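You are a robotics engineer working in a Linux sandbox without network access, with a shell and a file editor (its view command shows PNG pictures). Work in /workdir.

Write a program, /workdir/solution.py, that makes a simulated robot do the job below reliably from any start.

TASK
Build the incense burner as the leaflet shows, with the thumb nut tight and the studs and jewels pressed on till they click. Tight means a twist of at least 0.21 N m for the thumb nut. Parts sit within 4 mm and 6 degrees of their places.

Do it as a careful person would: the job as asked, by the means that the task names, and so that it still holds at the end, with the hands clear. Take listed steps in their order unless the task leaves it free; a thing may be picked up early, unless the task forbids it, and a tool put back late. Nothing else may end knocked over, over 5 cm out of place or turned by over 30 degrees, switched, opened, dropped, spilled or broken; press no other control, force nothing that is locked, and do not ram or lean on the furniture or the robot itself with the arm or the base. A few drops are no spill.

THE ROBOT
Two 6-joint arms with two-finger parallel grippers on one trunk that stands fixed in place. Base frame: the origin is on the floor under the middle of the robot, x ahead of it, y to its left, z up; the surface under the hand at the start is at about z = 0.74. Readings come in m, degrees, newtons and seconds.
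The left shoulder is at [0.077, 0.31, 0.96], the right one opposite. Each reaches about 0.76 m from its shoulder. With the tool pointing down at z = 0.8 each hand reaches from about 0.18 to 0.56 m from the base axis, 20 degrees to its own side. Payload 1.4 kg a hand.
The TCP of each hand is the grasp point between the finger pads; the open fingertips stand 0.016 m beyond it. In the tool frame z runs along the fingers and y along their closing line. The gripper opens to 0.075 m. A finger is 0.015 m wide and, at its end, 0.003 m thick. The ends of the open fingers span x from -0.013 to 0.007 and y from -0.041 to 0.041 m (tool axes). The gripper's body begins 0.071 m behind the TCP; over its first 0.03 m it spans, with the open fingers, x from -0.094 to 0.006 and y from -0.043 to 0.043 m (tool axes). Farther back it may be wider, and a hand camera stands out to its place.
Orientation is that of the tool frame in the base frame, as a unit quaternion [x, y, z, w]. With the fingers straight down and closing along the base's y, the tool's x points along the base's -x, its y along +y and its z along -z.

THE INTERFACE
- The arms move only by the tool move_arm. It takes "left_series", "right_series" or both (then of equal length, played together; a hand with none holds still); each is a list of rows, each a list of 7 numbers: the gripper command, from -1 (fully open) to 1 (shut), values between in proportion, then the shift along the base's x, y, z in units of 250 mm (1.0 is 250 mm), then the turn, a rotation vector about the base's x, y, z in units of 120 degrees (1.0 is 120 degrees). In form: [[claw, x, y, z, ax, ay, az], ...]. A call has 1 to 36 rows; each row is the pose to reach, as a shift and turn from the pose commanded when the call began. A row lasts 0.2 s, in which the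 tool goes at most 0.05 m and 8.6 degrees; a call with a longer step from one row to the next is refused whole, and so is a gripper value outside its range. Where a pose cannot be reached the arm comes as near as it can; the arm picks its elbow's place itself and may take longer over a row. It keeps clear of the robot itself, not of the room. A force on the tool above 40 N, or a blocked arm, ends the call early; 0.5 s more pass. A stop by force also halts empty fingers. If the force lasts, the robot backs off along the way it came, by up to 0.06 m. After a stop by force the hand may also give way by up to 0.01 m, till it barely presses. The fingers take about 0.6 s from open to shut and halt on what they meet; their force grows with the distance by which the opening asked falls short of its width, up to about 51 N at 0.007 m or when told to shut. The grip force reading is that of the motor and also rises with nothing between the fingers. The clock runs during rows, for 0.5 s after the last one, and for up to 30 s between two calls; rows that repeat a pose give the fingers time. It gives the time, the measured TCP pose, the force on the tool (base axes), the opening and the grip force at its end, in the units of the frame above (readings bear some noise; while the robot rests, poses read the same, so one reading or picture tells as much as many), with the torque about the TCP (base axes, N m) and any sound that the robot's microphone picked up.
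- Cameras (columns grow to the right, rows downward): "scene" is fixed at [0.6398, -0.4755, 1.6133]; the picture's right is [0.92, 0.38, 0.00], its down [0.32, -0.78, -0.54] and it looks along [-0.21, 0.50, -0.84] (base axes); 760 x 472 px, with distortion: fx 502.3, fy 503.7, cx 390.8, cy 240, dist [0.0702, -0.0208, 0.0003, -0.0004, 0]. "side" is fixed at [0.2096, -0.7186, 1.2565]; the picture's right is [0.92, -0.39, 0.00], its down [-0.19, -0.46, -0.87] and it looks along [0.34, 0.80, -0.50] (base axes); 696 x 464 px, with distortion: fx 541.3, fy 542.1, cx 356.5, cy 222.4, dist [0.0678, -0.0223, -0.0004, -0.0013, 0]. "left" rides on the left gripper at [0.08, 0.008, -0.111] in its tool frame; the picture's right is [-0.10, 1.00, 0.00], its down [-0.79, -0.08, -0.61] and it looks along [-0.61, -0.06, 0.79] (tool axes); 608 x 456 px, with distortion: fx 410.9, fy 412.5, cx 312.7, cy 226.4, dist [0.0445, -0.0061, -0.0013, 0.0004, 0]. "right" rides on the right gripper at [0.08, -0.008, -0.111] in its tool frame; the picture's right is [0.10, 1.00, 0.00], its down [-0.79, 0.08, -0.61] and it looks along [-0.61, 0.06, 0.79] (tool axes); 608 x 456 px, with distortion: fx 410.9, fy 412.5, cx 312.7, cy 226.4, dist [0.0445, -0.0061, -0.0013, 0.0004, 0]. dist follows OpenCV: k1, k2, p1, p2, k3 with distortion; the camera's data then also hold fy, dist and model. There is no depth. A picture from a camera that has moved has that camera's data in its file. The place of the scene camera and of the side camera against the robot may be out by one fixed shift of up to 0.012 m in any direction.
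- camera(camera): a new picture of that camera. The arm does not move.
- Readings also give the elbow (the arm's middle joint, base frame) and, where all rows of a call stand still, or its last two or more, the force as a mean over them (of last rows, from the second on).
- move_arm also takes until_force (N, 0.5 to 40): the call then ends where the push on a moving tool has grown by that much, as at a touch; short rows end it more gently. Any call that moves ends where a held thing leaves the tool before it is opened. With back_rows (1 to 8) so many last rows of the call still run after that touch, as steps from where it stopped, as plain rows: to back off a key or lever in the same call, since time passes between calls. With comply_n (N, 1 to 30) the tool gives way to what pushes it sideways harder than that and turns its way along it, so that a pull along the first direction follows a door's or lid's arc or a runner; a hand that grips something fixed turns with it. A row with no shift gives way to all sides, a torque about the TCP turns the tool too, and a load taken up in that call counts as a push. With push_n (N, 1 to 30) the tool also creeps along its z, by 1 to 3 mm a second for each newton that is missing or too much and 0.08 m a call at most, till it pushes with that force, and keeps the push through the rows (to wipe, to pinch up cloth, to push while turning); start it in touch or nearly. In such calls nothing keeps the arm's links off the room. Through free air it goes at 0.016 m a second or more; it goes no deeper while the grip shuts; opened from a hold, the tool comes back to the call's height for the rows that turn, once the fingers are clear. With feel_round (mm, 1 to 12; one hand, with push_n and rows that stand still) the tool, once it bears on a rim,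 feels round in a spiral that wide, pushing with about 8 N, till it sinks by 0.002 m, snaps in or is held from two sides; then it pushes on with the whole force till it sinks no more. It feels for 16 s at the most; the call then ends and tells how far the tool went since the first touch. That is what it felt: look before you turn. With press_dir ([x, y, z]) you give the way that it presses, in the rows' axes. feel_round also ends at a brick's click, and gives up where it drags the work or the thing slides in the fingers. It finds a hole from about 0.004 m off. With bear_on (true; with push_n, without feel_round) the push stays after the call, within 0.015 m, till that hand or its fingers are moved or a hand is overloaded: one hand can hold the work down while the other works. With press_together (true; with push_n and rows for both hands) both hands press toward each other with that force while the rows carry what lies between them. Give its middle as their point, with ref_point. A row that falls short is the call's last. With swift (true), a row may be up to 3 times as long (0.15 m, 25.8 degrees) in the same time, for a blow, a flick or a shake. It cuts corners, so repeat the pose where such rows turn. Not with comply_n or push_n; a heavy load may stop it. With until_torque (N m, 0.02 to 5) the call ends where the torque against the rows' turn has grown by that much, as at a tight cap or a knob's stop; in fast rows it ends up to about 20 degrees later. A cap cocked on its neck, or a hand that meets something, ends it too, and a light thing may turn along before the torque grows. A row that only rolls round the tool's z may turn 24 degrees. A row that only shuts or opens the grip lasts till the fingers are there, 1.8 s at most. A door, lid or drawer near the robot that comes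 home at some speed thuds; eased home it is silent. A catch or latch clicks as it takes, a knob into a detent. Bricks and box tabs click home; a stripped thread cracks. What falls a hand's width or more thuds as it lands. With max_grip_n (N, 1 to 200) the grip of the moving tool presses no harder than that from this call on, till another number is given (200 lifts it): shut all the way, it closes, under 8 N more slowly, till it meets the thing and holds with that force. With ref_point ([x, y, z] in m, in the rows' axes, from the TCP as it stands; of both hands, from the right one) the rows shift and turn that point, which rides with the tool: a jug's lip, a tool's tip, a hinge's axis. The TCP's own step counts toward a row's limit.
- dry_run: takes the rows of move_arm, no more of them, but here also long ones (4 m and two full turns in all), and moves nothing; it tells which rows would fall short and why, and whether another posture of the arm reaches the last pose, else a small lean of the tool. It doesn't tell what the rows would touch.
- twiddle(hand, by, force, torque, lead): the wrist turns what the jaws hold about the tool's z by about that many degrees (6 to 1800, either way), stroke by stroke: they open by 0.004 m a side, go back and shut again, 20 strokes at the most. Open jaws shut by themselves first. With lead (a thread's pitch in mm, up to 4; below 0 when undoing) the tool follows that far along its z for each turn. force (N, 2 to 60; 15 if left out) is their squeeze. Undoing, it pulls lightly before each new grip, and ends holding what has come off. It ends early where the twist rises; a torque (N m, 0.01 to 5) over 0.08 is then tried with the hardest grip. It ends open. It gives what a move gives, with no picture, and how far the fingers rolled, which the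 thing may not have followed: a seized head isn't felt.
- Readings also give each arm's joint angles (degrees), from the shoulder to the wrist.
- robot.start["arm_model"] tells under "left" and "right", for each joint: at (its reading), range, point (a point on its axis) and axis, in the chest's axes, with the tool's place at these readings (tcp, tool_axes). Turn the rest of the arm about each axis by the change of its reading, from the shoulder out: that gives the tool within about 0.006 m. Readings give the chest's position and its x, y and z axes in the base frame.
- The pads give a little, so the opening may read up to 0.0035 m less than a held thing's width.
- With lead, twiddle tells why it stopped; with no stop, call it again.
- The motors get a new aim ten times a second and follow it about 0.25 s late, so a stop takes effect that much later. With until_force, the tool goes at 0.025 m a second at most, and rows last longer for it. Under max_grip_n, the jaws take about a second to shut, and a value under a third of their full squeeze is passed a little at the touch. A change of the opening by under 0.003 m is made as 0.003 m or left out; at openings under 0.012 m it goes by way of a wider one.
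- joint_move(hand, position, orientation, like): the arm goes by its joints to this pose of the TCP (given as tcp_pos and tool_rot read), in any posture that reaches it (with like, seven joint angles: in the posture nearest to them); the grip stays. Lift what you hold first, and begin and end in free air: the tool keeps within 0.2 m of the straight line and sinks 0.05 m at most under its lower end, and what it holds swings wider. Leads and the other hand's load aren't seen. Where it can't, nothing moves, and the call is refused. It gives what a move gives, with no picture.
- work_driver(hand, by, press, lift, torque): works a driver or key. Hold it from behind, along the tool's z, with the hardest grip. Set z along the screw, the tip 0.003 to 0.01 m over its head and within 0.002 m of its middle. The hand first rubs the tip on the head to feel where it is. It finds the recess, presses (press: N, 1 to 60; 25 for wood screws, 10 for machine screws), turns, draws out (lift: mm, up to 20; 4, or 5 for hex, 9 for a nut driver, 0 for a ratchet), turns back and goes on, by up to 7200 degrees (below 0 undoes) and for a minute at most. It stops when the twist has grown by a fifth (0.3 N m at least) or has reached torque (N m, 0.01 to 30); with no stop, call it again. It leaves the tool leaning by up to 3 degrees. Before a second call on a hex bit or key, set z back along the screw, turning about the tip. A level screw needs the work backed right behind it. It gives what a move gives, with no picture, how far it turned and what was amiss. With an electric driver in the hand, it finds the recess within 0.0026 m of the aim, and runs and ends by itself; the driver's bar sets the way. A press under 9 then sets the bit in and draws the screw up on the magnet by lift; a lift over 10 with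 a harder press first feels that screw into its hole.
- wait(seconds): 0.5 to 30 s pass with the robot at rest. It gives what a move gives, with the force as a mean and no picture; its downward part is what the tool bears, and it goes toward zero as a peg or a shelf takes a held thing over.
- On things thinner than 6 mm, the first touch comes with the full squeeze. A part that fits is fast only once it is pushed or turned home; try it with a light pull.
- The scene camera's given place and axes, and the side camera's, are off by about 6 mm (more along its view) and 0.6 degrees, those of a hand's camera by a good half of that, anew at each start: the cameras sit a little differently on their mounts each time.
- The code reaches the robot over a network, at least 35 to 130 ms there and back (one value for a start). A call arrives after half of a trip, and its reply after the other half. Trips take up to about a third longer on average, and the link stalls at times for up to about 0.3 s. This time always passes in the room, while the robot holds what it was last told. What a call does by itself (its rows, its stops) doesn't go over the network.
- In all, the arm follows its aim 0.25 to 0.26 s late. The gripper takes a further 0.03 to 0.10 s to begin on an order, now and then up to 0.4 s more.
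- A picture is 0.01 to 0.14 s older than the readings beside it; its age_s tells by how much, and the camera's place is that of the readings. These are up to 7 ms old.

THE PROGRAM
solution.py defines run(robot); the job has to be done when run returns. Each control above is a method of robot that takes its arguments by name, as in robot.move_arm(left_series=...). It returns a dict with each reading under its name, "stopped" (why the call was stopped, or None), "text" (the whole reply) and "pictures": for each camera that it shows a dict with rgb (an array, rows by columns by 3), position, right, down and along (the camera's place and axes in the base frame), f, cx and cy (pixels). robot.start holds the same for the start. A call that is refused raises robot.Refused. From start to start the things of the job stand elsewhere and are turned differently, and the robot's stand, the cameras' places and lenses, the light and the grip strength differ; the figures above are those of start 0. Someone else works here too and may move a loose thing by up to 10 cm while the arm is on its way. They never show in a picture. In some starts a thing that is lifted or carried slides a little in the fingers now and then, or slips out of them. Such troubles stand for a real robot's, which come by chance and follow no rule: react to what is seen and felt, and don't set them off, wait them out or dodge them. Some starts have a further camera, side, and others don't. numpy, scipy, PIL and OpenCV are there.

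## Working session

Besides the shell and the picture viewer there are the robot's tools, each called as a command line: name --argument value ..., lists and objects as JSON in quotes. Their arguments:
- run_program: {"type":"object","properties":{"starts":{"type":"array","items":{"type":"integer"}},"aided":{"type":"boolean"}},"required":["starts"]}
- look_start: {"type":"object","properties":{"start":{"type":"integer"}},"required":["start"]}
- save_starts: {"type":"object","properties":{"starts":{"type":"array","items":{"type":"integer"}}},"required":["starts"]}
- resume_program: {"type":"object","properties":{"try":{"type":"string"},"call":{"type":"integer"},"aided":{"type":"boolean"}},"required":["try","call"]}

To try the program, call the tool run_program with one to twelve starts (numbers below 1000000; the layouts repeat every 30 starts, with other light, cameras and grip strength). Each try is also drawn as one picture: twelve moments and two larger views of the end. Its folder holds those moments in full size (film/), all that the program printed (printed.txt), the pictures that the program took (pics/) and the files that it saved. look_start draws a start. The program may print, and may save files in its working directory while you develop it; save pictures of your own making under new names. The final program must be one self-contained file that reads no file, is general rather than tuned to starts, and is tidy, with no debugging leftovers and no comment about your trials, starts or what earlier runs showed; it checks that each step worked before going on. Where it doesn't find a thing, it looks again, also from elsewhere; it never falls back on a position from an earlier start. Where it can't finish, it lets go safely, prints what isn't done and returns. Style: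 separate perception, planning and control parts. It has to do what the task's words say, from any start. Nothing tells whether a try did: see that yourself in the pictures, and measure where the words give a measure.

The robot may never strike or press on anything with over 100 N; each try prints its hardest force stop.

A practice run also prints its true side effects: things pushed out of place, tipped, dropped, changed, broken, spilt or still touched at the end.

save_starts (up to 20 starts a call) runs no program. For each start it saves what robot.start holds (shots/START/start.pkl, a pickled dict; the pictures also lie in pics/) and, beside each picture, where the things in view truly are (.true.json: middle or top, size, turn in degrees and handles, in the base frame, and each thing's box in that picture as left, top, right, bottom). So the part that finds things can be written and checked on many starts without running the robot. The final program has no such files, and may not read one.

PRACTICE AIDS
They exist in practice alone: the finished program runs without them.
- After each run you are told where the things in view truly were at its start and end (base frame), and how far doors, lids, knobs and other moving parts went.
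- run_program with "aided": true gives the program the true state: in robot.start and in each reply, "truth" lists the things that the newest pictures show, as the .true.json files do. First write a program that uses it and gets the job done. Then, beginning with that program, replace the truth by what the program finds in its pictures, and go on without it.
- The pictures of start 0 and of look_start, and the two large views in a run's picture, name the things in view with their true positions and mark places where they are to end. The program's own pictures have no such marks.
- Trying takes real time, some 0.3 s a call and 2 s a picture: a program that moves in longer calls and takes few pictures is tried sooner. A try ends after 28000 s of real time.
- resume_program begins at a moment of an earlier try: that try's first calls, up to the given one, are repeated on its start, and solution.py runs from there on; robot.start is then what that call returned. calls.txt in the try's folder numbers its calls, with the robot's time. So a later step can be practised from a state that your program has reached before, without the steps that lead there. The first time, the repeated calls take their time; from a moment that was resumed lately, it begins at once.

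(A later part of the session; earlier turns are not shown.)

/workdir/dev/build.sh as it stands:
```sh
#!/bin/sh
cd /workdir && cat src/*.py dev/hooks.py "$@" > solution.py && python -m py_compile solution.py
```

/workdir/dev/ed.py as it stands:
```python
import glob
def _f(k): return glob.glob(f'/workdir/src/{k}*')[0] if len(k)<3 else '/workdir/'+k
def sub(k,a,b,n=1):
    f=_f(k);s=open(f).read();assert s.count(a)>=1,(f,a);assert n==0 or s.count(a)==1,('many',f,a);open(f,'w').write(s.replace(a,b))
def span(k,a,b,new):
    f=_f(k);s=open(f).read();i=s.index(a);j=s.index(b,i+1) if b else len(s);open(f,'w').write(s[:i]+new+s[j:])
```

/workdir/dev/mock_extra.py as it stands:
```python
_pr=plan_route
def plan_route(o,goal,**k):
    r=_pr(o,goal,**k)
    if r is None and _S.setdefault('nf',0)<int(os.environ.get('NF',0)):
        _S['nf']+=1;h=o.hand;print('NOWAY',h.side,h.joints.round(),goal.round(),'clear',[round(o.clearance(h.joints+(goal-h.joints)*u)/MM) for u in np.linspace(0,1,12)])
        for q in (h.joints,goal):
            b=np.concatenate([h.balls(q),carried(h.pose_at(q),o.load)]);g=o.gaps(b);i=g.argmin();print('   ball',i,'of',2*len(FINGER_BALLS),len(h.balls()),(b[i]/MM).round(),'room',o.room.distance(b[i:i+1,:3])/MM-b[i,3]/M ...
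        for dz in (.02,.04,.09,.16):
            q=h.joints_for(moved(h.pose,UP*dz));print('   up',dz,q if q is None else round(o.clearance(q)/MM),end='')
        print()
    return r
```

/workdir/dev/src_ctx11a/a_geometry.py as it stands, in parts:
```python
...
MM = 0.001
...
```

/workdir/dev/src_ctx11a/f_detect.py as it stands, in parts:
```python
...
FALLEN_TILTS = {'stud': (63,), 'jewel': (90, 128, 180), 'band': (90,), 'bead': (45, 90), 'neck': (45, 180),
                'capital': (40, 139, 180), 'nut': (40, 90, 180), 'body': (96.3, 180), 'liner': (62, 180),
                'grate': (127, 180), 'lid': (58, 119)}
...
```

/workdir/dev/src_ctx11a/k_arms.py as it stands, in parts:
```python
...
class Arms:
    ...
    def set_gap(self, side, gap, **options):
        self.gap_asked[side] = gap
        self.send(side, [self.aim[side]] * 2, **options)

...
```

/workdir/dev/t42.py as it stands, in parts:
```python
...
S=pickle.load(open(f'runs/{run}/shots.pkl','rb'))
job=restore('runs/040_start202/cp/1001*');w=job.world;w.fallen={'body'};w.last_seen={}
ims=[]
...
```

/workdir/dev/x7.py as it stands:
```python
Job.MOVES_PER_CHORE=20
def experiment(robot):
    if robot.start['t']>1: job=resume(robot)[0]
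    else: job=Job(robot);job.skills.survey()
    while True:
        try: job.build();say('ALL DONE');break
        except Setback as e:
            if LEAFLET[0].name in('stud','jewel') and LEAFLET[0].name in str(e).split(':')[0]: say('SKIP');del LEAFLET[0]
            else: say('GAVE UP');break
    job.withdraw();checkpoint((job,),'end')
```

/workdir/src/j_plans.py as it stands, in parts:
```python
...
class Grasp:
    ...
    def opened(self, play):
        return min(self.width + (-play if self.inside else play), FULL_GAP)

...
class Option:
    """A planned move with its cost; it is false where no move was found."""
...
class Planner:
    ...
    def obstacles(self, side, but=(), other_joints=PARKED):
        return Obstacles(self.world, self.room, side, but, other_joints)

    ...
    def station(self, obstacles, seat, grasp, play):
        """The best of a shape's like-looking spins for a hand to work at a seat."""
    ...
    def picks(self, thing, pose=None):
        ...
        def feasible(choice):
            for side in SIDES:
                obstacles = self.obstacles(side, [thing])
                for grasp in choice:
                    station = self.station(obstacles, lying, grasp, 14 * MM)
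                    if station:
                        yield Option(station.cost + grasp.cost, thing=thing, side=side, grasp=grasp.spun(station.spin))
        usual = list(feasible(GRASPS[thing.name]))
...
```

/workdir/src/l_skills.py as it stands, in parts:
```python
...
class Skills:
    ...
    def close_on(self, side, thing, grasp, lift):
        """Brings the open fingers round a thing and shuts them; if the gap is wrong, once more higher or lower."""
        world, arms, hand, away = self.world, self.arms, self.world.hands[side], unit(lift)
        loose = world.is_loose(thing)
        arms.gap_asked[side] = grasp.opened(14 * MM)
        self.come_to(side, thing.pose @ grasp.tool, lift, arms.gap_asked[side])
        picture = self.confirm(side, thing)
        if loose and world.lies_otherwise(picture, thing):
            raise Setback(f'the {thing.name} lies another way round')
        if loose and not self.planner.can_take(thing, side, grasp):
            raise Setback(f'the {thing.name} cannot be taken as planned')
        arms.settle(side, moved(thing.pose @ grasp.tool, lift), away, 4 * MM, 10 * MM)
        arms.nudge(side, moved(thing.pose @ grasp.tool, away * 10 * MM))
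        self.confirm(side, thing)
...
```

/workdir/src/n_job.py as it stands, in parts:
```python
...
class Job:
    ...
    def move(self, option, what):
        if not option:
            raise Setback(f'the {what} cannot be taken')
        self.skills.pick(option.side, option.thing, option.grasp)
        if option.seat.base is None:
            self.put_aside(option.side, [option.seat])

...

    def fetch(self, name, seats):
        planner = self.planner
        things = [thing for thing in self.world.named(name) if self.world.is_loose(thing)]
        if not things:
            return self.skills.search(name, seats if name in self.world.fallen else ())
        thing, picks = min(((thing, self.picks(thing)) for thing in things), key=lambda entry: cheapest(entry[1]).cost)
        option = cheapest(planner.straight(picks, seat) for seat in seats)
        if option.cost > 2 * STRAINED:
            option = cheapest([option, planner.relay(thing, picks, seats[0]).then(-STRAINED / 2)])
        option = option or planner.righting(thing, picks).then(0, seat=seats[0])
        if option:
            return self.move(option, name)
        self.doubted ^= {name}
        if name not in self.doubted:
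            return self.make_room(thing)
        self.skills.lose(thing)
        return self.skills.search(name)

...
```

View /workdir/dev/v.png

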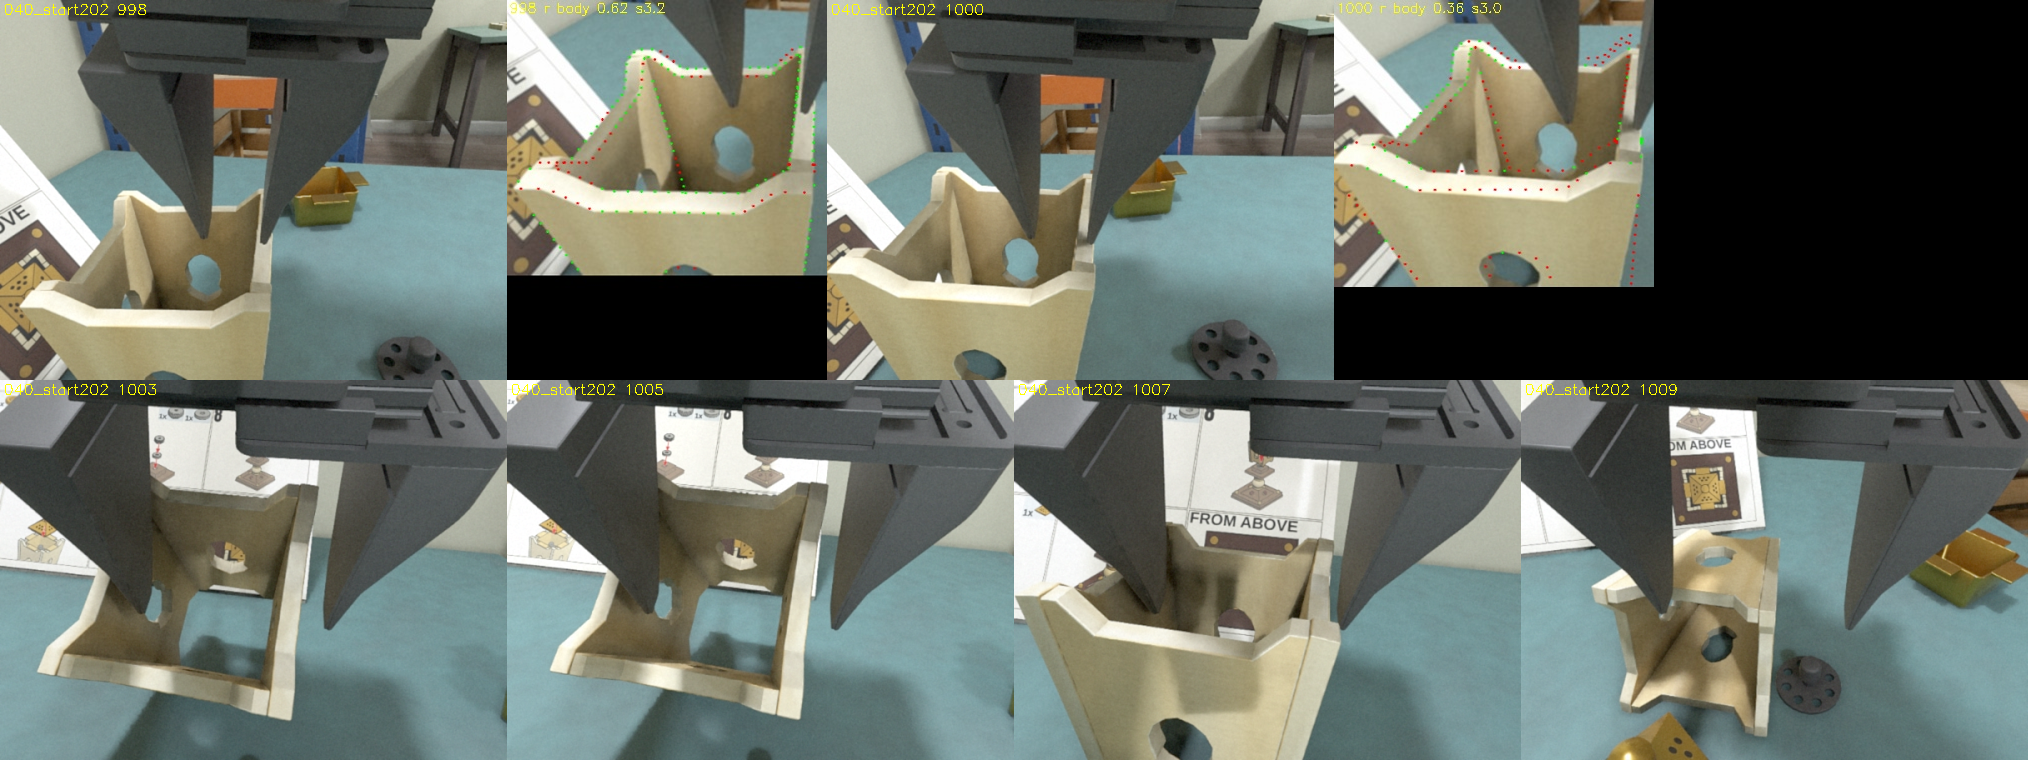

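```bash
cd /workdir && sed -i "s/'body': (96.3, 180)/'body': (83.7, 180)/" src/f_detect.py && sed -i "s#1001\*');w=job#1001*')[0];w=job#" dev/t42.py && python dev/t42.py 10
```

```text
1003 right [(0, []), (83.7, [0.48]), (180, [])]
   examine tilt 84 score 0.29 ('merit 0.61 n 69 col 0.22', 156, array([ 561., -220.,  774.]))
1006 left [(0, [0.6, 0.41, 0.36]), (83.7, [0.79, 0.52, 0.48]), (180, [0.78, 0.42, 0.34])]
   examine tilt 0 score 0.21 ('merit 0.30 n 231 col 0.47', -166, array([ 498., -176.,  789.]))
   examine tilt 0 score 0.26 ('merit 0.32 n 276 col 0.63', -132, array([ 541., -209.,  790.]))
   examine tilt 84 score 0.60 ('merit 0.76 n 304 col 0.64', 155, array([ 557., -224.,  778.]))
   examine tilt 84 score 0.60 ('merit 0.76 n 303 col 0.63', 155, array([ 557., -224.,  778.]))
   examine tilt 180 score 0.25 ('merit 0.32 n 204 col 0.64', 43, array([ 528., -196.,  789.]))
   FOUND [ 557. -224.  778.] 5.535014927758311 84
1009 right [(0, []), (83.7, [0.35]), (180, [])]
   examine tilt 84 score 0.29 ('merit 0.64 n 57 col 0.20', 156, array([ 560., -217.,  774.]))
1011 right [(0, []), (83.7, []), (180, [])]
1013 right [(0, [0.79, 0.4, 0.38]), (83.7, [0.92, 0.48, 0.46]), (180, [0.78, 0.42, 0.31])]
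   examine tilt 0 score 0.13 ('merit 0.15 n 218 col 0.78', 176, array([ 521., -232.,  789.]))
   examine tilt 84 score 0.58 ('merit 0.63 n 258 col 0.83', 155, array([ 558., -225.,  777.]))
   examine tilt 180 score 0.19 ('merit 0.21 n 204 col 0.85', -102, array([ 538., -227.,  789.]))
   examine tilt 180 score 0.12 ('merit 0.31 n 25 col 0.15', 127, array([762.,  57., 790.]))
   FOUND [ 558. -225.  778.] 4.759387160724082 84
1015 right [(0, [0.49, 0.34]), (83.7, [0.45, 0.38, 0.32]), (180, [0.48, 0.33])]
   examine tilt 0 score 0.14 ('merit 0.23 n 153 col 0.37', -79, array([739.,  38., 791.]))
   examine tilt 84 score 0.18 ('merit 0.28 n 144 col 0.39', 84, array([744.,  47., 779.]))
   examine tilt 84 score 0.09 ('merit 0.22 n 210 col 0.19', -82, array([746.,  33., 777.]))
   examine tilt 180 score 0.17 ('merit 0.31 n 83 col 0.31', -40, array([750.,  39., 790.]))
1017 right [(0, []), (83.7, [0.34, 0.32]), (180, [])]
1019 right [(0, []), (83.7, []), (180, [])]
1021 right [(0, [0.69, 0.57, 0.32]), (83.7, [0.83, 0.51, 0.45]), (180, [0.7, 0.35, 0.31])]
   examine tilt 0 score 0.20 ('merit 0.27 n 306 col 0.52', -49, array([ 543., -230.,  790.]))
   examine tilt 84 score 0.63 ('merit 0.69 n 296 col 0.83', 156, array([ 558., -225.,  778.]))
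   examine tilt 180 score 0.16 ('merit 0.22 n 213 col 0.52', -126, array([ 534., -227.,  789.]))
   FOUND [ 557. -225.  778.] 6.2561916047136155 84
1023 right [(0, []), (83.7, []), (180, [])]
```

```bash
cd /workdir && ls runs/041_start202/cp | tail -3; NF=1 python dev/mock.py 'runs/041_start202/cp/2295*' | cut -c1-300; grep '##' /tmp/mock/041_start202.txt | head -12 | cut -c1-150
```

```text
2230_body_t4303.9.pkl
2295_body_t4456.6.pkl
2296_end_t4475.6.pkl
NOWAY left [-77.  18.  92.  59.  12. -57.] [-61.  79.  73. -66.  58. -90.] clear [63, 39, 9, -17, -35, -43, -42, -30, -10, 16, 5, -9]
   ball 47 of 94 128 [140. -82. 924.   1.] room [63.] arm [190.3]
   ball 26 of 94 128 [ 474. -182.  783.    5.] room [325.] arm [290.]
   up 0.02 78   up 0.04 71   up 0.09 62   up 0.16 None
041_start202 FAIL could not fit 1 more body: there is no clear way for the left arm calls 2295 cpu 57 moves 30 {' there is no clear way for the left arm': 30, ' could not fit 1 more body: there is no clear way ': 1}
[2295] ## move body left cost 8.1 tilt 20 [ 561. -225.  788.] to [370.  42. 869.]
[2295] ## SETBACK there is no clear way for the left arm
[2295] ## move body left cost 8.2 tilt 20 [ 561. -225.  788.] to [370.  42. 869.]
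[2295] ## SETBACK there is no clear way for the left arm
[2295] ## move body left cost 8.3 tilt 20 [ 561. -225.  788.] to [370.  42. 869.]
[2295] ## SETBACK there is no clear way for the left arm
[2295] ## move body left cost 9.3 tilt 25 [ 561. -225.  788.] to [370.  42. 869.]
[2295] ## SETBACK there is no clear way for the left arm
[2295] ## move body left cost 8.9 tilt 20 [ 561. -225.  788.] to [370.  42. 869.]
[2295] ## SETBACK there is no clear way for the left arm
[2295] ## move body left cost 11.3 tilt 25 [ 561. -225.  788.] to [370.  42. 869.]
[2295] ## SETBACK there is no clear way for the left arm
```

```bash
cd /workdir && PYTHONPATH=dev python - <<'E'
from ed import *
sub('j','''                obstacles = self.obstacles(side, [thing])
                for grasp in choice:''','''                obstacles, whim = self.obstacles(side, [thing]), self.unrest ** 2 * self.random.random()
                for grasp in choice:''')
sub('j','yield Option(station.cost + grasp.cost, thing=thing,','yield Option(station.cost + grasp.cost + whim, thing=thing,')
sub('dev/x7.py','Job.MOVES_PER_CHORE=20','Job.MOVES_PER_CHORE=8')
E
python dev/mock.py 'runs/041_start202/cp/2295*' | cut -c1-300; dev/build.sh dev/xlib.py dev/x7.py
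```

```text
041_start202 FAIL could not fit 1 more body: there is no clear way for the left arm calls 2295 cpu 102 moves 30 {' there is no clear way for the left arm': 30, ' could not fit 1 more body: there is no clear way ': 1}
```

resume_program --try "040_start202" --call 1009

```text
start 202: the program ran to its end; ended at 1643 s after 107 calls; force stops 0; side effects: none; picture: runs/042_start202/film.png
truly, at the start (base frame, m): burner foot middle [0.51, -0.048, 0.822], turned 171.0 degrees; brass band middle [0.295, -0.107, 0.745], turned -154.0 degrees; turned bead middle [0.454, 0.24, 0.756], turned -33.0 degrees; brass band middle [0.397, 0.355, 0.745], turned -92.0 degrees; flared neck middle [0.316, 0.042, 0.752], turned 125.0 degrees; square capital middle [0.539, 0.417, 0.753], turned -173.0 degrees; thick washer middle [0.546, 0.288, 0.743], turned -4.0 degrees; burner body middle [0.63, -0.25, 0.79], turned -79.0 degrees; brass liner middle [0.584, -0.446, 0.758], turned -71.0 degrees; iron grate middle [0.514, -0.284, 0.75], turned -158.0 degrees; pierced lid middle [0.469, -0.188, 0.766], turned 120.0 degrees; thumb nut middle [0.46, 0.085, 0.747], turned 170.0 degrees; brass corner stud middle [0.406, -0.395, 0.749], turned -58.0 degrees; red jewel middle [0.326, 0.107, 0.746], turned -25.0 degrees; brass corner stud middle [0.381, -0.097, 0.749], turned 17.0 degrees; red jewel middle [0.448, -0.273, 0.746], turned 85.0 degrees
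truly, at the end (base frame, m): burner foot middle [0.37, 0.034, 0.822], turned 180.0 degrees; brass band middle [0.371, 0.034, 0.831], turned -178.0 degrees; turned bead middle [0.371, 0.034, 0.81], turned -153.0 degrees; brass band middle [0.37, 0.035, 0.789], turned 118.0 degrees; square capital middle [0.37, 0.034, 0.872], turned -180.0 degrees; thick washer middle [0.37, 0.033, 0.888], turned -59.0 degrees; burner body middle [0.371, 0.033, 0.919], turned 0.0 degrees; brass liner middle [0.37, 0.034, 0.944], turned 0.0 degrees; iron grate middle [0.369, 0.032, 0.94], turned -113.0 degrees; pierced lid middle [0.37, 0.034, 0.981], turned -180.0 degrees; thumb nut middle [0.37, 0.034, 0.899], turned 153.0 degrees; brass corner stud middle [0.311, -0.023, 0.761], turned -138.0 degrees; red jewel middle [0.407, 0.034, 0.776], turned -126.0 degrees; brass corner stud middle [0.427, -0.024, 0.761], turned 58.0 degrees; red jewel middle [0.332, 0.034, 0.776], turned 11.0 degrees; brass corner stud middle [0.312, 0.093, 0.762], turned -12.0 degrees
```

```bash
cd /workdir; grep '##' runs/042_start202/log.txt | cut -c1-150 | head -50
```

```text
[1001] ## search body
[1006] ## move body left cost 3.6 tilt 15 [ 557. -224.  778.] to [372.  43. 869.]
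[1016] ## fit body left cost 0.2 tilt 15 [-35.  16.  91.  55.   3. -36.]
[1038] ## DONE body [ 0.6 -1.5  0.3 -0.4 -0.1 -0.4]  cpu 8
[1038] ## move liner right cost 0.9 tilt 30 [ 588. -438.  758.] to [371.  43. 926.]
[1049] ## fit liner right cost 0.6 tilt 30 [ 42.  31.  71.  62.  20. -46.]
[1061] ## DONE liner [-0.1 -0.6 -0.   0.  -0.1 -0.2]  cpu 10
[1061] ## move grate right cost 0.2 tilt 25 [ 517. -276.  750.] to [372.  43. 929.]
[1070] ## fit grate right cost 0.2 tilt 25 [47. 30. 74. 55. -3. -1.]
[1081] ## DONE grate [-1.2  0.7 -0.  -0.7 -0.7  0. ]  cpu 13
[1081] ## move lid right cost 0.4 tilt 30 [ 471. -180.  767.] to [372.  43. 956.]
[1083] ## SETBACK the lid is not where it was
[1083] ## search lid
[1087] ## move lid right cost 1.0 tilt 30 [ 447. -172.  766.] to [372.  43. 956.]
[1096] ## fit lid right cost 0.5 tilt 31 [ 49.  25.  71.  58. -11.  13.]
[1107] ## DONE lid [ 0.2 -0.4  0.   0.4 -0.   0.3]  cpu 19
[1107] ## ALL DONE
```

```bash
cd /workdir && PYTHONPATH=dev python - <<'E'
from ed import *
sub('l','''        arms.gap_asked[side] = grasp.opened(14 * MM)
''','''        arms.set_gap(side, grasp.opened(14 * MM))
''')
sub('n','''        if option:
            return self.move(option, name)
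''','''        if option and planner.unrest * planner.random.random() < 2.8:
            return self.move(option, name)
''')
sub('n','''    def fetch(self, name, seats):
''','''    def fetch(self, name, seats):
        """Takes up a part; where no way is found, or the ways keep failing, looks anew and then makes room."""
''')
sub('dev/x7.py','Job.MOVES_PER_CHORE=8','Job.MOVES_PER_CHORE=14')
E
python dev/mock.py 'runs/040_start21[2-4]/cp/003*' | cut -c1-300; dev/build.sh dev/xlib.py dev/x7.py; cp -r src dev/src_ctx11b
```

```text
040_start212 ok calls 550 cpu 28 moves 25 {}
040_start213 ok calls 559 cpu 39 moves 25 {}
040_start214 ok calls 543 cpu 29 moves 25 {}
```

run_program --starts '[202,222,223,224,225,226,227,228,229,230,231,232]'

```text
start 202: the program ran to its end; ended at 1819 s after 1261 calls; force stops 0; side effects: none; picture: runs/043_start202/film.png
truly, at the start (base frame, m): burner foot middle [0.51, -0.048, 0.822], turned 171.0 degrees; brass band middle [0.295, -0.107, 0.745], turned -154.0 degrees; turned bead middle [0.454, 0.24, 0.756], turned -33.0 degrees; brass band middle [0.397, 0.355, 0.745], turned -92.0 degrees; flared neck middle [0.316, 0.042, 0.752], turned 125.0 degrees; square capital middle [0.539, 0.417, 0.753], turned -173.0 degrees; thick washer middle [0.546, 0.288, 0.743], turned -4.0 degrees; burner body middle [0.63, -0.25, 0.79], turned -79.0 degrees; brass liner middle [0.584, -0.446, 0.758], turned -71.0 degrees; iron grate middle [0.514, -0.284, 0.75], turned -158.0 degrees; pierced lid middle [0.469, -0.188, 0.766], turned 120.0 degrees; thumb nut middle [0.46, 0.085, 0.747], turned 170.0 degrees; brass corner stud middle [0.406, -0.395, 0.749], turned -58.0 degrees; red jewel middle [0.326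, 0.107, 0.746], turned -25.0 degrees; brass corner stud middle [0.381, -0.097, 0.749], turned 17.0 degrees; red jewel middle [0.448, -0.273, 0.746], turned 85.0 degrees
truly, at the end (base frame, m): burner foot middle [0.374, 0.036, 0.822], turned 178.0 degrees; square capital middle [0.374, 0.036, 0.872], turned 177.0 degrees; burner body middle [0.374, 0.035, 0.919], turned -2.0 degrees; brass liner middle [0.373, 0.036, 0.944], turned -2.0 degrees; iron grate middle [0.373, 0.036, 0.94], turned -100.0 degrees; pierced lid middle [0.373, 0.036, 0.981], turned 179.0 degrees; thumb nut middle [0.374, 0.036, 0.899], turned 43.0 degrees; brass corner stud middle [0.317, 0.095, 0.762], turned 44.0 degrees; red jewel middle [0.411, 0.035, 0.776], turned -137.0 degrees; brass corner stud middle [0.314, -0.02, 0.761], turned 60.0 degrees; red jewel middle [0.336, 0.037, 0.776], turned 27.0 degrees; brass corner stud middle [0.433, 0.092, 0.762], turned 32.0 degrees; brass corner stud middle [0.43, -0.024, 0.762], turned 69.0 degrees; red jewel middle [0.372, -0.002, 0.776], turned 79.0 degrees; stud block middle [0.395, -0.232, 0.746], turned -90.0 degrees

start 222: the program ran to its end; ended at 1672 s after 1185 calls; force stops 0; side effects: none; picture: runs/043_start222/film.png
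truly, at the start (base frame, m): burner foot middle [0.5, 0.018, 0.822], turned -90.0 degrees; brass band middle [0.473, -0.176, 0.745], turned 30.0 degrees; turned bead middle [0.401, 0.245, 0.756], turned -101.0 degrees; brass band middle [0.322, -0.067, 0.745], turned 89.0 degrees; flared neck middle [0.713, 0.318, 0.752], turned 110.0 degrees; square capital middle [0.625, 0.158, 0.753], turned -101.0 degrees; thick washer middle [0.326, 0.041, 0.743], turned 178.0 degrees; burner body middle [0.605, -0.146, 0.79], turned -102.0 degrees; brass liner middle [0.595, -0.265, 0.758], turned 97.0 degrees; iron grate middle [0.574, -0.42, 0.75], turned 134.0 degrees; pierced lid middle [0.629, 0.011, 0.766], turned -159.0 degrees; thumb nut middle [0.506, 0.188, 0.747], turned -10.0 degrees; brass corner stud middle [0.482, 0.123, 0.749], turned -6.0 degrees; red jewel middle [0.533, 0.331, 0.746], turned -166.0 degrees; brass corner stud middle [0.358, -0.003, 0.749], turned 50.0 degrees; red jewel middle [0.402, -0.054, 0.746], turned 120.0 degrees
truly, at the end (base frame, m): burner foot middle [0.383, 0.048, 0.822], turned 179.0 degrees; turned bead middle [0.383, 0.049, 0.81], turned 139.0 degrees; brass band middle [0.383, 0.049, 0.789], turned -123.0 degrees; flared neck middle [0.383, 0.048, 0.848], turned 63.0 degrees; square capital middle [0.383, 0.048, 0.872], turned -91.0 degrees; thick washer middle [0.383, 0.049, 0.888], turned 174.0 degrees; burner body middle [0.382, 0.049, 0.919], turned -90.0 degrees; brass liner middle [0.382, 0.049, 0.944], turned 180.0 degrees; iron grate middle [0.382, 0.048, 0.94], turned -151.0 degrees; pierced lid middle [0.38, 0.05, 0.981], turned 180.0 degrees; thumb nut middle [0.383, 0.048, 0.899], turned -131.0 degrees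; brass corner stud middle [0.324, -0.008, 0.761], turned 124.0 degrees; brass corner stud middle [0.44, -0.011, 0.761], turned 123.0 degrees; red jewel middle [0.382, 0.011, 0.776], turned 38.0 degrees; brass corner stud middle [0.326, 0.108, 0.761], turned -111.0 degrees; red jewel middle [0.384, 0.086, 0.776], turned 70.0 degrees

start 223: the program ran to its end; ended at 1656 s after 1172 calls; force stops 0; side effects: none; picture: runs/043_start223/film.png
truly, at the start (base frame, m): burner foot middle [0.5, 0.018, 0.822], turned -90.0 degrees; brass band middle [0.56, 0.15, 0.745], turned -133.0 degrees; turned bead middle [0.381, 0.25, 0.756], turned 134.0 degrees; brass band middle [0.608, 0.387, 0.745], turned -63.0 degrees; flared neck middle [0.596, 0.27, 0.752], turned -157.0 degrees; square capital middle [0.451, 0.432, 0.753], turned 85.0 degrees; thick washer middle [0.353, 0.145, 0.743], turned -39.0 degrees; burner body middle [0.623, -0.167, 0.79], turned -83.0 degrees; brass liner middle [0.588, -0.313, 0.758], turned 100.0 degrees; iron grate middle [0.319, -0.226, 0.75], turned 117.0 degrees; pierced lid middle [0.438, -0.362, 0.766], turned -85.0 degrees; thumb nut middle [0.375, 0.328, 0.747], turned 5.0 degrees; brass corner stud middle [0.614, 0.084, 0.749], turned 110.0 degrees; red jewel middle [0.605, 0.013, 0.746], turned 29.0 degrees; brass corner stud middle [0.499, -0.27, 0.749], turned -25.0 degrees; red jewel middle [0.658, -0.059, 0.746], turned -76.0 degrees
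truly, at the end (base frame, m): burner foot middle [0.376, -0.023, 0.822], turned 178.0 degrees; brass band middle [0.375, -0.023, 0.789], turned 46.0 degrees; turned bead middle [0.376, -0.023, 0.81], turned -5.0 degrees; brass band middle [0.375, -0.023, 0.831], turned -120.0 degrees; flared neck middle [0.376, -0.024, 0.848], turned 156.0 degrees; square capital middle [0.376, -0.023, 0.872], turned 89.0 degrees; thick washer middle [0.376, -0.023, 0.888], turned -52.0 degrees; burner body middle [0.377, -0.022, 0.919], turned -91.0 degrees; brass liner middle [0.376, -0.022, 0.944], turned 179.0 degrees; iron grate middle [0.375, -0.024, 0.94], turned 102.0 degrees; pierced lid middle [0.375, -0.023, 0.981], turned -1.0 degrees; thumb nut middle [0.376, -0.023, 0.899], turned -46.0 degrees; brass corner stud middle [0.32, 0.037, 0.762], turned 172.0 degrees; red jewel middle [0.375, -0.061, 0.776], turned -61.0 degrees; brass corner stud middle [0.436, 0.033, 0.761], turned 170.0 degrees; red jewel middle [0.377, 0.014, 0.776], turned -16.0 degrees

start 224: the program ran to its end; ended at 1505 s after 1029 calls; force stops 0; side effects: none; picture: runs/043_start224/film.png
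truly, at the start (base frame, m): burner foot middle [0.5, 0.068, 0.822], turned -90.0 degrees; brass band middle [0.549, 0.289, 0.745], turned -155.0 degrees; turned bead middle [0.319, 0.404, 0.756], turned 169.0 degrees; brass band middle [0.417, 0.266, 0.745], turned 1.0 degrees; flared neck middle [0.359, 0.162, 0.752], turned 53.0 degrees; square capital middle [0.499, 0.47, 0.753], turned 12.0 degrees; thick washer middle [0.489, 0.205, 0.743], turned -5.0 degrees; burner body middle [0.608, -0.087, 0.79], turned -84.0 degrees; brass liner middle [0.503, -0.324, 0.758], turned 79.0 degrees; iron grate middle [0.636, -0.22, 0.75], turned -148.0 degrees; pierced lid middle [0.488, -0.092, 0.766], turned -95.0 degrees; thumb nut middle [0.518, 0.378, 0.747], turned 53.0 degrees; brass corner stud middle [0.469, -0.209, 0.749], turned -178.0 degrees; red jewel middle [0.388, -0.015, 0.746], turned -27.0 degrees; brass corner stud middle [0.653, 0.092, 0.749], turned 51.0 degrees; red jewel middle [0.606, 0.073, 0.746], turned -5.0 degrees
truly, at the end (base frame, m): burner foot middle [0.373, 0.064, 0.822], turned 179.0 degrees; brass band middle [0.373, 0.064, 0.831], turned 177.0 degrees; turned bead middle [0.374, 0.064, 0.81], turned -162.0 degrees; brass band middle [0.374, 0.065, 0.789], turned -150.0 degrees; square capital middle [0.373, 0.064, 0.872], turned 0.0 degrees; thick washer middle [0.373, 0.064, 0.888], turned -31.0 degrees; burner body middle [0.374, 0.065, 0.919], turned -90.0 degrees; brass liner middle [0.373, 0.065, 0.944], turned 180.0 degrees; iron grate middle [0.373, 0.065, 0.94], turned -88.0 degrees; pierced lid middle [0.372, 0.064, 0.981], turned -90.0 degrees; thumb nut middle [0.373, 0.064, 0.899], turned -15.0 degrees; brass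 corner stud middle [0.432, 0.121, 0.761], turned -96.0 degrees; red jewel middle [0.336, 0.065, 0.776], turned -127.0 degrees; brass corner stud middle [0.316, 0.123, 0.762], turned -7.0 degrees; red jewel middle [0.374, 0.101, 0.776], turned 61.0 degrees; brass corner stud middle [0.43, 0.005, 0.761], turned 82.0 degrees

start 225: the program ran to its end; ended at 1625 s after 1118 calls; force stops 0; side effects: none; picture: runs/043_start225/film.png
truly, at the start (base frame, m): burner foot middle [0.5, -0.032, 0.822], turned -90.0 degrees; brass band middle [0.371, -0.012, 0.745], turned 37.0 degrees; turned bead middle [0.629, 0.247, 0.756], turned -35.0 degrees; brass band middle [0.355, 0.068, 0.745], turned 93.0 degrees; flared neck middle [0.316, 0.274, 0.752], turned 95.0 degrees; square capital middle [0.562, 0.11, 0.753], turned -106.0 degrees; thick washer middle [0.509, 0.2, 0.743], turned -104.0 degrees; burner body middle [0.642, -0.252, 0.79], turned 4.0 degrees; brass liner middle [0.485, -0.428, 0.758], turned -170.0 degrees; iron grate middle [0.523, -0.278, 0.75], turned 27.0 degrees; pierced lid middle [0.306, -0.125, 0.766], turned 84.0 degrees; thumb nut middle [0.569, 0.365, 0.747], turned 124.0 degrees; brass corner stud middle [0.4, 0.134, 0.749], turned -54.0 degrees; red jewel middle [0.643, 0.074, 0.746], turned -31.0 degrees; brass corner stud middle [0.296, -0.185, 0.749], turned 52.0 degrees; red jewel middle [0.5, -0.131, 0.746], turned 60.0 degrees
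truly, at the end (base frame, m): burner foot middle [0.372, 0.045, 0.822], turned -89.0 degrees; brass band middle [0.372, 0.046, 0.789], turned 173.0 degrees; turned bead middle [0.372, 0.044, 0.81], turned -64.0 degrees; square capital middle [0.372, 0.045, 0.872], turned -88.0 degrees; burner body middle [0.374, 0.043, 0.919], turned 2.0 degrees; brass liner middle [0.373, 0.044, 0.944], turned -178.0 degrees; iron grate middle [0.371, 0.044, 0.94], turned 60.0 degrees; pierced lid middle [0.372, 0.044, 0.981], turned 92.0 degrees; thumb nut middle [0.372, 0.045, 0.899], turned -21.0 degrees; brass corner stud middle [0.315, -0.014, 0.761], turned 88.0 degrees; brass corner stud middle [0.431, -0.012, 0.762], turned 145.0 degrees; red jewel middle [0.373, 0.007, 0.776], turned -2.0 degrees; brass corner stud middle [0.429, 0.104, 0.761], turned -20.0 degrees; red jewel middle [0.409, 0.045, 0.776], turned -39.0 degrees; brass corner stud middle [0.313, 0.102, 0.761], turned -128.0 degrees; red jewel middle [0.335, 0.044, 0.776], turned -17.0 degrees

start 226: the program ran to its end; ended at 1595 s after 1083 calls; force stops 0; side effects: none; picture: runs/043_start226/film.png
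truly, at the start (base frame, m): burner foot middle [0.5, 0.018, 0.822], turned -90.0 degrees; brass band middle [0.542, 0.468, 0.745], turned -167.0 degrees; turned bead middle [0.372, 0.202, 0.756], turned 17.0 degrees; brass band middle [0.34, 0.386, 0.745], turned 153.0 degrees; flared neck middle [0.632, 0.404, 0.752], turned 2.0 degrees; square capital middle [0.616, 0.199, 0.753], turned -121.0 degrees; thick washer middle [0.366, 0.269, 0.743], turned -127.0 degrees; burner body middle [0.599, -0.129, 0.79], turned 117.0 degrees; brass liner middle [0.65, -0.308, 0.758], turned -173.0 degrees; iron grate middle [0.488, -0.229, 0.75], turned 19.0 degrees; pierced lid middle [0.635, -0.007, 0.766], turned 47.0 degrees; thumb nut middle [0.504, 0.292, 0.747], turned 99.0 degrees; brass corner stud middle [0.425, -0.312, 0.749], turned 38.0 degrees; red jewel middle [0.342, 0.13, 0.746], turned 178.0 degrees; brass corner stud middle [0.383, 0.01, 0.749], turned -175.0 degrees; red jewel middle [0.489, 0.194, 0.746], turned -40.0 degrees
truly, at the end (base frame, m): burner foot middle [0.368, 0.032, 0.822], turned 180.0 degrees; brass band middle [0.367, 0.032, 0.831], turned 88.0 degrees; turned bead middle [0.368, 0.033, 0.81], turned -102.0 degrees; brass band middle [0.368, 0.032, 0.789], turned 3.0 degrees; flared neck middle [0.368, 0.031, 0.848], turned -56.0 degrees; square capital middle [0.368, 0.032, 0.872], turned -90.0 degrees; thick washer middle [0.367, 0.032, 0.888], turned -167.0 degrees; burner body middle [0.366, 0.031, 0.919], turned -180.0 degrees; brass liner middle [0.366, 0.031, 0.944], turned -89.0 degrees; iron grate middle [0.367, 0.033, 0.94], turned 49.0 degrees; pierced lid middle [0.367, 0.032, 0.981], turned 90.0 degrees; thumb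 nut middle [0.368, 0.032, 0.899], turned 58.0 degrees; brass corner stud middle [0.426, 0.09, 0.762], turned -43.0 degrees; brass corner stud middle [0.309, -0.025, 0.761], turned -162.0 degrees; red jewel middle [0.405, 0.032, 0.776], turned -126.0 degrees; brass corner stud middle [0.425, -0.026, 0.761], turned 113.0 degrees

start 227: the program ran to its end; ended at 1844 s after 1287 calls; force stops 0; side effects: none; picture: runs/043_start227/film.png
truly, at the start (base frame, m): burner foot middle [0.5, 0.218, 0.822], turned -90.0 degrees; brass band middle [0.49, 0.509, 0.745], turned -76.0 degrees; turned bead middle [0.304, 0.479, 0.756], turned 91.0 degrees; brass band middle [0.59, 0.644, 0.745], turned -79.0 degrees; flared neck middle [0.569, 0.505, 0.752], turned 2.0 degrees; square capital middle [0.5, 0.388, 0.753], turned -98.0 degrees; thick washer middle [0.667, 0.466, 0.743], turned 113.0 degrees; burner body middle [0.565, 0.071, 0.79], turned -104.0 degrees; brass liner middle [0.671, -0.126, 0.758], turned -149.0 degrees; iron grate middle [0.514, -0.068, 0.75], turned 86.0 degrees; pierced lid middle [0.339, 0.221, 0.766], turned 91.0 degrees; thumb nut middle [0.399, 0.626, 0.747], turned -108.0 degrees; brass corner stud middle [0.419, 0.442, 0.749], turned 31.0 degrees; red jewel middle [0.58, 0.321, 0.746], turned 144.0 degrees; brass corner stud middle [0.42, -0.12, 0.749], turned 24.0 degrees; red jewel middle [0.333, -0.055, 0.746], turned 90.0 degrees
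truly, at the end (base frame, m): burner foot middle [0.382, -0.161, 0.822], turned -91.0 degrees; brass band middle [0.382, -0.162, 0.789], turned -136.0 degrees; turned bead middle [0.382, -0.161, 0.81], turned -44.0 degrees; brass band middle [0.381, -0.16, 0.831], turned -154.0 degrees; square capital middle [0.382, -0.161, 0.872], turned 179.0 degrees; thick washer middle [0.382, -0.161, 0.888], turned 25.0 degrees; burner body middle [0.382, -0.16, 0.919], turned -91.0 degrees; brass liner middle [0.38, -0.16, 0.944], turned 179.0 degrees; iron grate middle [0.381, -0.16, 0.94], turned 85.0 degrees; pierced lid middle [0.381, -0.161, 0.981], turned -1.0 degrees; thumb nut middle [0.382, -0.161, 0.899], turned 81.0 degrees; brass corner stud middle [0.441, -0.104, 0.761], turned -5.0 degrees; red jewel middle [0.419, -0.162, 0.776], turned 108.0 degrees; brass corner stud middle [0.325, -0.102, 0.761], turned -21.0 degrees; red jewel middle [0.344, -0.16, 0.776], turned -169.0 degrees; brass corner stud middle [0.322, -0.218, 0.761], turned -59.0 degrees

start 228: the program ran to its end; ended at 1904 s after 1233 calls; force stops 0; side effects: none; picture: runs/043_start228/film.png
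truly, at the start (base frame, m): burner foot middle [0.491, 0.079, 0.822], turned -96.0 degrees; brass band middle [0.351, 0.212, 0.745], turned -45.0 degrees; turned bead middle [0.353, -0.008, 0.756], turned -122.0 degrees; brass band middle [0.565, -0.077, 0.745], turned 12.0 degrees; flared neck middle [0.464, 0.289, 0.752], turned 25.0 degrees; square capital middle [0.635, 0.132, 0.753], turned -87.0 degrees; thick washer middle [0.495, 0.191, 0.743], turned -19.0 degrees; burner body middle [0.563, -0.273, 0.79], turned -96.0 degrees; brass liner middle [0.654, -0.415, 0.758], turned -158.0 degrees; iron grate middle [0.435, -0.071, 0.75], turned -40.0 degrees; pierced lid middle [0.354, -0.123, 0.766], turned 178.0 degrees; thumb nut middle [0.557, 0.221, 0.747], turned 145.0 degrees; brass corner stud middle [0.682, -0.258, 0.749], turned -21.0 degrees; red jewel middle [0.609, 0.228, 0.746], turned 125.0 degrees; brass corner stud middle [0.561, -0.426, 0.749], turned 72.0 degrees; red jewel middle [0.382, -0.297, 0.746], turned -115.0 degrees
truly, at the end (base frame, m): burner foot middle [0.371, 0.062, 0.822], turned 180.0 degrees; brass band middle [0.371, 0.062, 0.789], turned -165.0 degrees; turned bead middle [0.372, 0.063, 0.81], turned 151.0 degrees; brass band middle [0.371, 0.063, 0.831], turned 74.0 degrees; square capital middle [0.371, 0.062, 0.872], turned -90.0 degrees; burner body middle [0.37, 0.062, 0.919], turned 1.0 degrees; brass liner middle [0.369, 0.062, 0.944], turned -89.0 degrees; iron grate middle [0.37, 0.061, 0.94], turned -8.0 degrees; pierced lid middle [0.369, 0.062, 0.981], turned -179.0 degrees; thumb nut middle [0.371, 0.062, 0.899], turned -161.0 degrees; brass corner stud middle [0.313, 0.12, 0.761], turned 84.0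 degrees; brass corner stud middle [0.429, 0.12, 0.761], turned -16.0 degrees; red jewel middle [0.333, 0.062, 0.776], turned -173.0 degrees; brass corner stud middle [0.429, 0.004, 0.761], turned -68.0 degrees; red jewel middle [0.408, 0.062, 0.776], turned 90.0 degrees; brass corner stud middle [0.313, 0.004, 0.761], turned -132.0 degrees

start 229: the program ran to its end; ended at 1668 s after 1132 calls; force stops 0; side effects: none; picture: runs/043_start229/film.png
truly, at the start (base frame, m): burner foot middle [0.5, 0.018, 0.822], turned -90.0 degrees; brass band middle [0.617, -0.016, 0.745], turned 31.0 degrees; turned bead middle [0.305, 0.138, 0.756], turned 136.0 degrees; brass band middle [0.436, 0.429, 0.745], turned 40.0 degrees; flared neck middle [0.651, 0.306, 0.752], turned -16.0 degrees; square capital middle [0.615, 0.162, 0.753], turned -38.0 degrees; thick washer middle [0.448, 0.186, 0.743], turned 136.0 degrees; burner body middle [0.617, -0.146, 0.79], turned -98.0 degrees; brass liner middle [0.631, -0.292, 0.758], turned -12.0 degrees; iron grate middle [0.43, -0.311, 0.75], turned -93.0 degrees; pierced lid middle [0.479, -0.22, 0.766], turned 21.0 degrees; thumb nut middle [0.412, 0.28, 0.747], turned -60.0 degrees; brass corner stud middle [0.443, -0.111, 0.749], turned 153.0 degrees; red jewel middle [0.481, 0.238, 0.746], turned -116.0 degrees; brass corner stud middle [0.33, -0.302, 0.749], turned 154.0 degrees; red jewel middle [0.342, 0.224, 0.746], turned -88.0 degrees
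truly, at the end (base frame, m): burner foot middle [0.355, 0.059, 0.822], turned 179.0 degrees; brass band middle [0.355, 0.058, 0.831], turned 45.0 degrees; turned bead middle [0.356, 0.058, 0.81], turned 30.0 degrees; brass band middle [0.356, 0.058, 0.789], turned 159.0 degrees; square capital middle [0.355, 0.059, 0.872], turned -1.0 degrees; thick washer middle [0.355, 0.058, 0.888], turned 92.0 degrees; burner body middle [0.355, 0.057, 0.919], turned -91.0 degrees; brass liner middle [0.355, 0.057, 0.944], turned 89.0 degrees; iron grate middle [0.355, 0.057, 0.94], turned -49.0 degrees; pierced lid middle [0.354, 0.057, 0.981], turned 89.0 degrees; thumb nut middle [0.355, 0.059, 0.899], turned 149.0 degrees; brass corner stud middle [0.298, 0.118, 0.761], turned -13.0 degrees; red jewel middle [0.355, 0.021, 0.776], turned 139.0 degrees; brass corner stud middle [0.414, 0.116, 0.762], turned -94.0 degrees; red jewel middle [0.393, 0.058, 0.776], turned -159.0 degrees; brass corner stud middle [0.412, 0.0, 0.762], turned 92.0 degrees

start 230: the program ran to its end; ended at 1567 s after 1127 calls; force stops 0; side effects: none; picture: runs/043_start230/film.png
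truly, at the start (base frame, m): burner foot middle [0.5, -0.082, 0.822], turned -90.0 degrees; brass band middle [0.525, -0.2, 0.745], turned -93.0 degrees; turned bead middle [0.388, 0.299, 0.756], turned 147.0 degrees; brass band middle [0.37, -0.053, 0.745], turned -6.0 degrees; flared neck middle [0.333, 0.031, 0.752], turned 30.0 degrees; square capital middle [0.551, 0.11, 0.753], turned 33.0 degrees; thick washer middle [0.321, 0.21, 0.743], turned -105.0 degrees; burner body middle [0.637, -0.268, 0.79], turned -87.0 degrees; brass liner middle [0.699, -0.396, 0.758], turned -152.0 degrees; iron grate middle [0.368, -0.443, 0.75], turned 80.0 degrees; pierced lid middle [0.474, -0.296, 0.766], turned -142.0 degrees; thumb nut middle [0.604, -0.13, 0.747], turned -82.0 degrees; brass corner stud middle [0.33, -0.299, 0.749], turned 125.0 degrees; red jewel middle [0.291, 0.096, 0.746], turned 69.0 degrees; brass corner stud middle [0.305, -0.104, 0.749], turned 112.0 degrees; red jewel middle [0.52, 0.283, 0.746], turned 152.0 degrees
truly, at the end (base frame, m): burner foot middle [0.37, -0.037, 0.822], turned 0.0 degrees; brass band middle [0.37, -0.037, 0.831], turned -137.0 degrees; turned bead middle [0.37, -0.039, 0.81], turned -154.0 degrees; brass band middle [0.371, -0.038, 0.789], turned -155.0 degrees; flared neck middle [0.37, -0.038, 0.847], turned 15.0 degrees; square capital middle [0.37, -0.038, 0.872], turned 90.0 degrees; thick washer middle [0.37, -0.037, 0.888], turned -133.0 degrees; burner body middle [0.368, -0.039, 0.919], turned 0.0 degrees; brass liner middle [0.368, -0.039, 0.944], turned 180.0 degrees; iron grate middle [0.367, -0.038, 0.94], turned 140.0 degrees; pierced lid middle [0.368, -0.038, 0.981], turned -90.0 degrees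; thumb nut middle [0.37, -0.037, 0.899], turned -166.0 degrees; brass corner stud middle [0.312, -0.096, 0.762], turned 57.0 degrees; red jewel middle [0.332, -0.038, 0.776], turned 170.0 degrees; brass corner stud middle [0.312, 0.02, 0.761], turned -65.0 degrees; red jewel middle [0.407, -0.037, 0.776], turned -145.0 degrees

start 231: the program ran to its end; ended at 2228 s after 1589 calls; force stops 0; side effects: none; picture: runs/043_start231/film.png
truly, at the start (base frame, m): burner foot middle [0.495, -0.08, 0.822], turned 78.0 degrees; brass band middle [0.312, 0.266, 0.745], turned -164.0 degrees; turned bead middle [0.457, 0.364, 0.756], turned -170.0 degrees; brass band middle [0.439, 0.166, 0.745], turned -40.0 degrees; flared neck middle [0.4, 0.25, 0.752], turned 95.0 degrees; square capital middle [0.543, 0.074, 0.753], turned -99.0 degrees; thick washer middle [0.635, 0.259, 0.743], turned 169.0 degrees; burner body middle [0.538, -0.261, 0.79], turned -107.0 degrees; brass liner middle [0.608, -0.422, 0.758], turned -37.0 degrees; iron grate middle [0.48, -0.44, 0.75], turned 66.0 degrees; pierced lid middle [0.303, -0.1, 0.766], turned -151.0 degrees; thumb nut middle [0.492, 0.247, 0.747], turned 172.0 degrees; brass corner stud middle [0.32, 0.04, 0.749], turned 36.0 degrees; red jewel middle [0.335, -0.007, 0.746], turned -84.0 degrees; brass corner stud middle [0.229, -0.11, 0.749], turned -89.0 degrees; red jewel middle [0.187, -0.217, 0.746], turned -83.0 degrees
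truly, at the end (base frame, m): burner foot middle [0.371, 0.042, 0.822], turned 179.0 degrees; brass band middle [0.371, 0.041, 0.789], turned 136.0 degrees; turned bead middle [0.372, 0.042, 0.81], turned 71.0 degrees; brass band middle [0.37, 0.042, 0.831], turned -42.0 degrees; flared neck middle [0.37, 0.042, 0.848], turned 64.0 degrees; square capital middle [0.371, 0.042, 0.872], turned -91.0 degrees; thick washer middle [0.372, 0.042, 0.888], turned 115.0 degrees; burner body middle [0.37, 0.042, 0.919], turned -91.0 degrees; brass liner middle [0.371, 0.042, 0.944], turned 90.0 degrees; iron grate middle [0.37, 0.042, 0.94], turned 126.0 degrees; pierced lid middle [0.372, 0.042, 0.981], turned -91.0 degrees; thumb nut middle [0.371, 0.042, 0.899], turned 79.0 degrees; brass corner stud middle [0.428, -0.017, 0.761], turned 33.0 degrees; red jewel middle [0.333, 0.043, 0.776], turned 168.0 degrees; brass corner stud middle [0.429, 0.099, 0.762], turned -42.0 degrees; red jewel middle [0.408, 0.042, 0.776], turned -177.0 degrees

start 232: the program ran to its end; ended at 1729 s after 1244 calls; force stops 0; side effects: none; picture: runs/043_start232/film.png
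truly, at the start (base frame, m): burner foot middle [0.51, -0.048, 0.822], turned 171.0 degrees; brass band middle [0.295, -0.107, 0.745], turned -154.0 degrees; turned bead middle [0.454, 0.24, 0.756], turned -33.0 degrees; brass band middle [0.397, 0.355, 0.745], turned -92.0 degrees; flared neck middle [0.316, 0.042, 0.752], turned 125.0 degrees; square capital middle [0.539, 0.417, 0.753], turned -173.0 degrees; thick washer middle [0.546, 0.288, 0.743], turned -4.0 degrees; burner body middle [0.63, -0.25, 0.79], turned -79.0 degrees; brass liner middle [0.584, -0.446, 0.758], turned -71.0 degrees; iron grate middle [0.514, -0.284, 0.75], turned -158.0 degrees; pierced lid middle [0.469, -0.188, 0.766], turned 120.0 degrees; thumb nut middle [0.46, 0.085, 0.747], turned 170.0 degrees; brass corner stud middle [0.406, -0.395, 0.749], turned -58.0 degrees; red jewel middle [0.326, 0.107, 0.746], turned -25.0 degrees; brass corner stud middle [0.381, -0.097, 0.749], turned 17.0 degrees; red jewel middle [0.448, -0.273, 0.746], turned 85.0 degrees
truly, at the end (base frame, m): burner foot middle [0.363, 0.029, 0.822], turned 179.0 degrees; turned bead middle [0.364, 0.029, 0.81], turned -138.0 degrees; brass band middle [0.363, 0.03, 0.789], turned 117.0 degrees; square capital middle [0.363, 0.029, 0.872], turned 179.0 degrees; burner body middle [0.363, 0.029, 0.919], turned 0.0 degrees; brass liner middle [0.364, 0.028, 0.944], turned 0.0 degrees; iron grate middle [0.363, 0.029, 0.94], turned -112.0 degrees; pierced lid middle [0.363, 0.03, 0.981], turned -180.0 degrees; thumb nut middle [0.363, 0.029, 0.899], turned 155.0 degrees; brass corner stud middle [0.423, 0.086, 0.761], turned 166.0 degrees; red jewel middle [0.401, 0.028, 0.776], turned -139.0 degrees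; brass corner stud middle [0.42, -0.03, 0.762], turned 98.0 degrees; red jewel middle [0.326, 0.03, 0.776], turned 10.0 degrees; brass corner stud middle [0.307, 0.088, 0.761], turned -12.0 degrees; brass corner stud middle [0.304, -0.028, 0.761], turned 124.0 degrees; red jewel middle [0.362, -0.008, 0.776], turned 56.0 degrees
```

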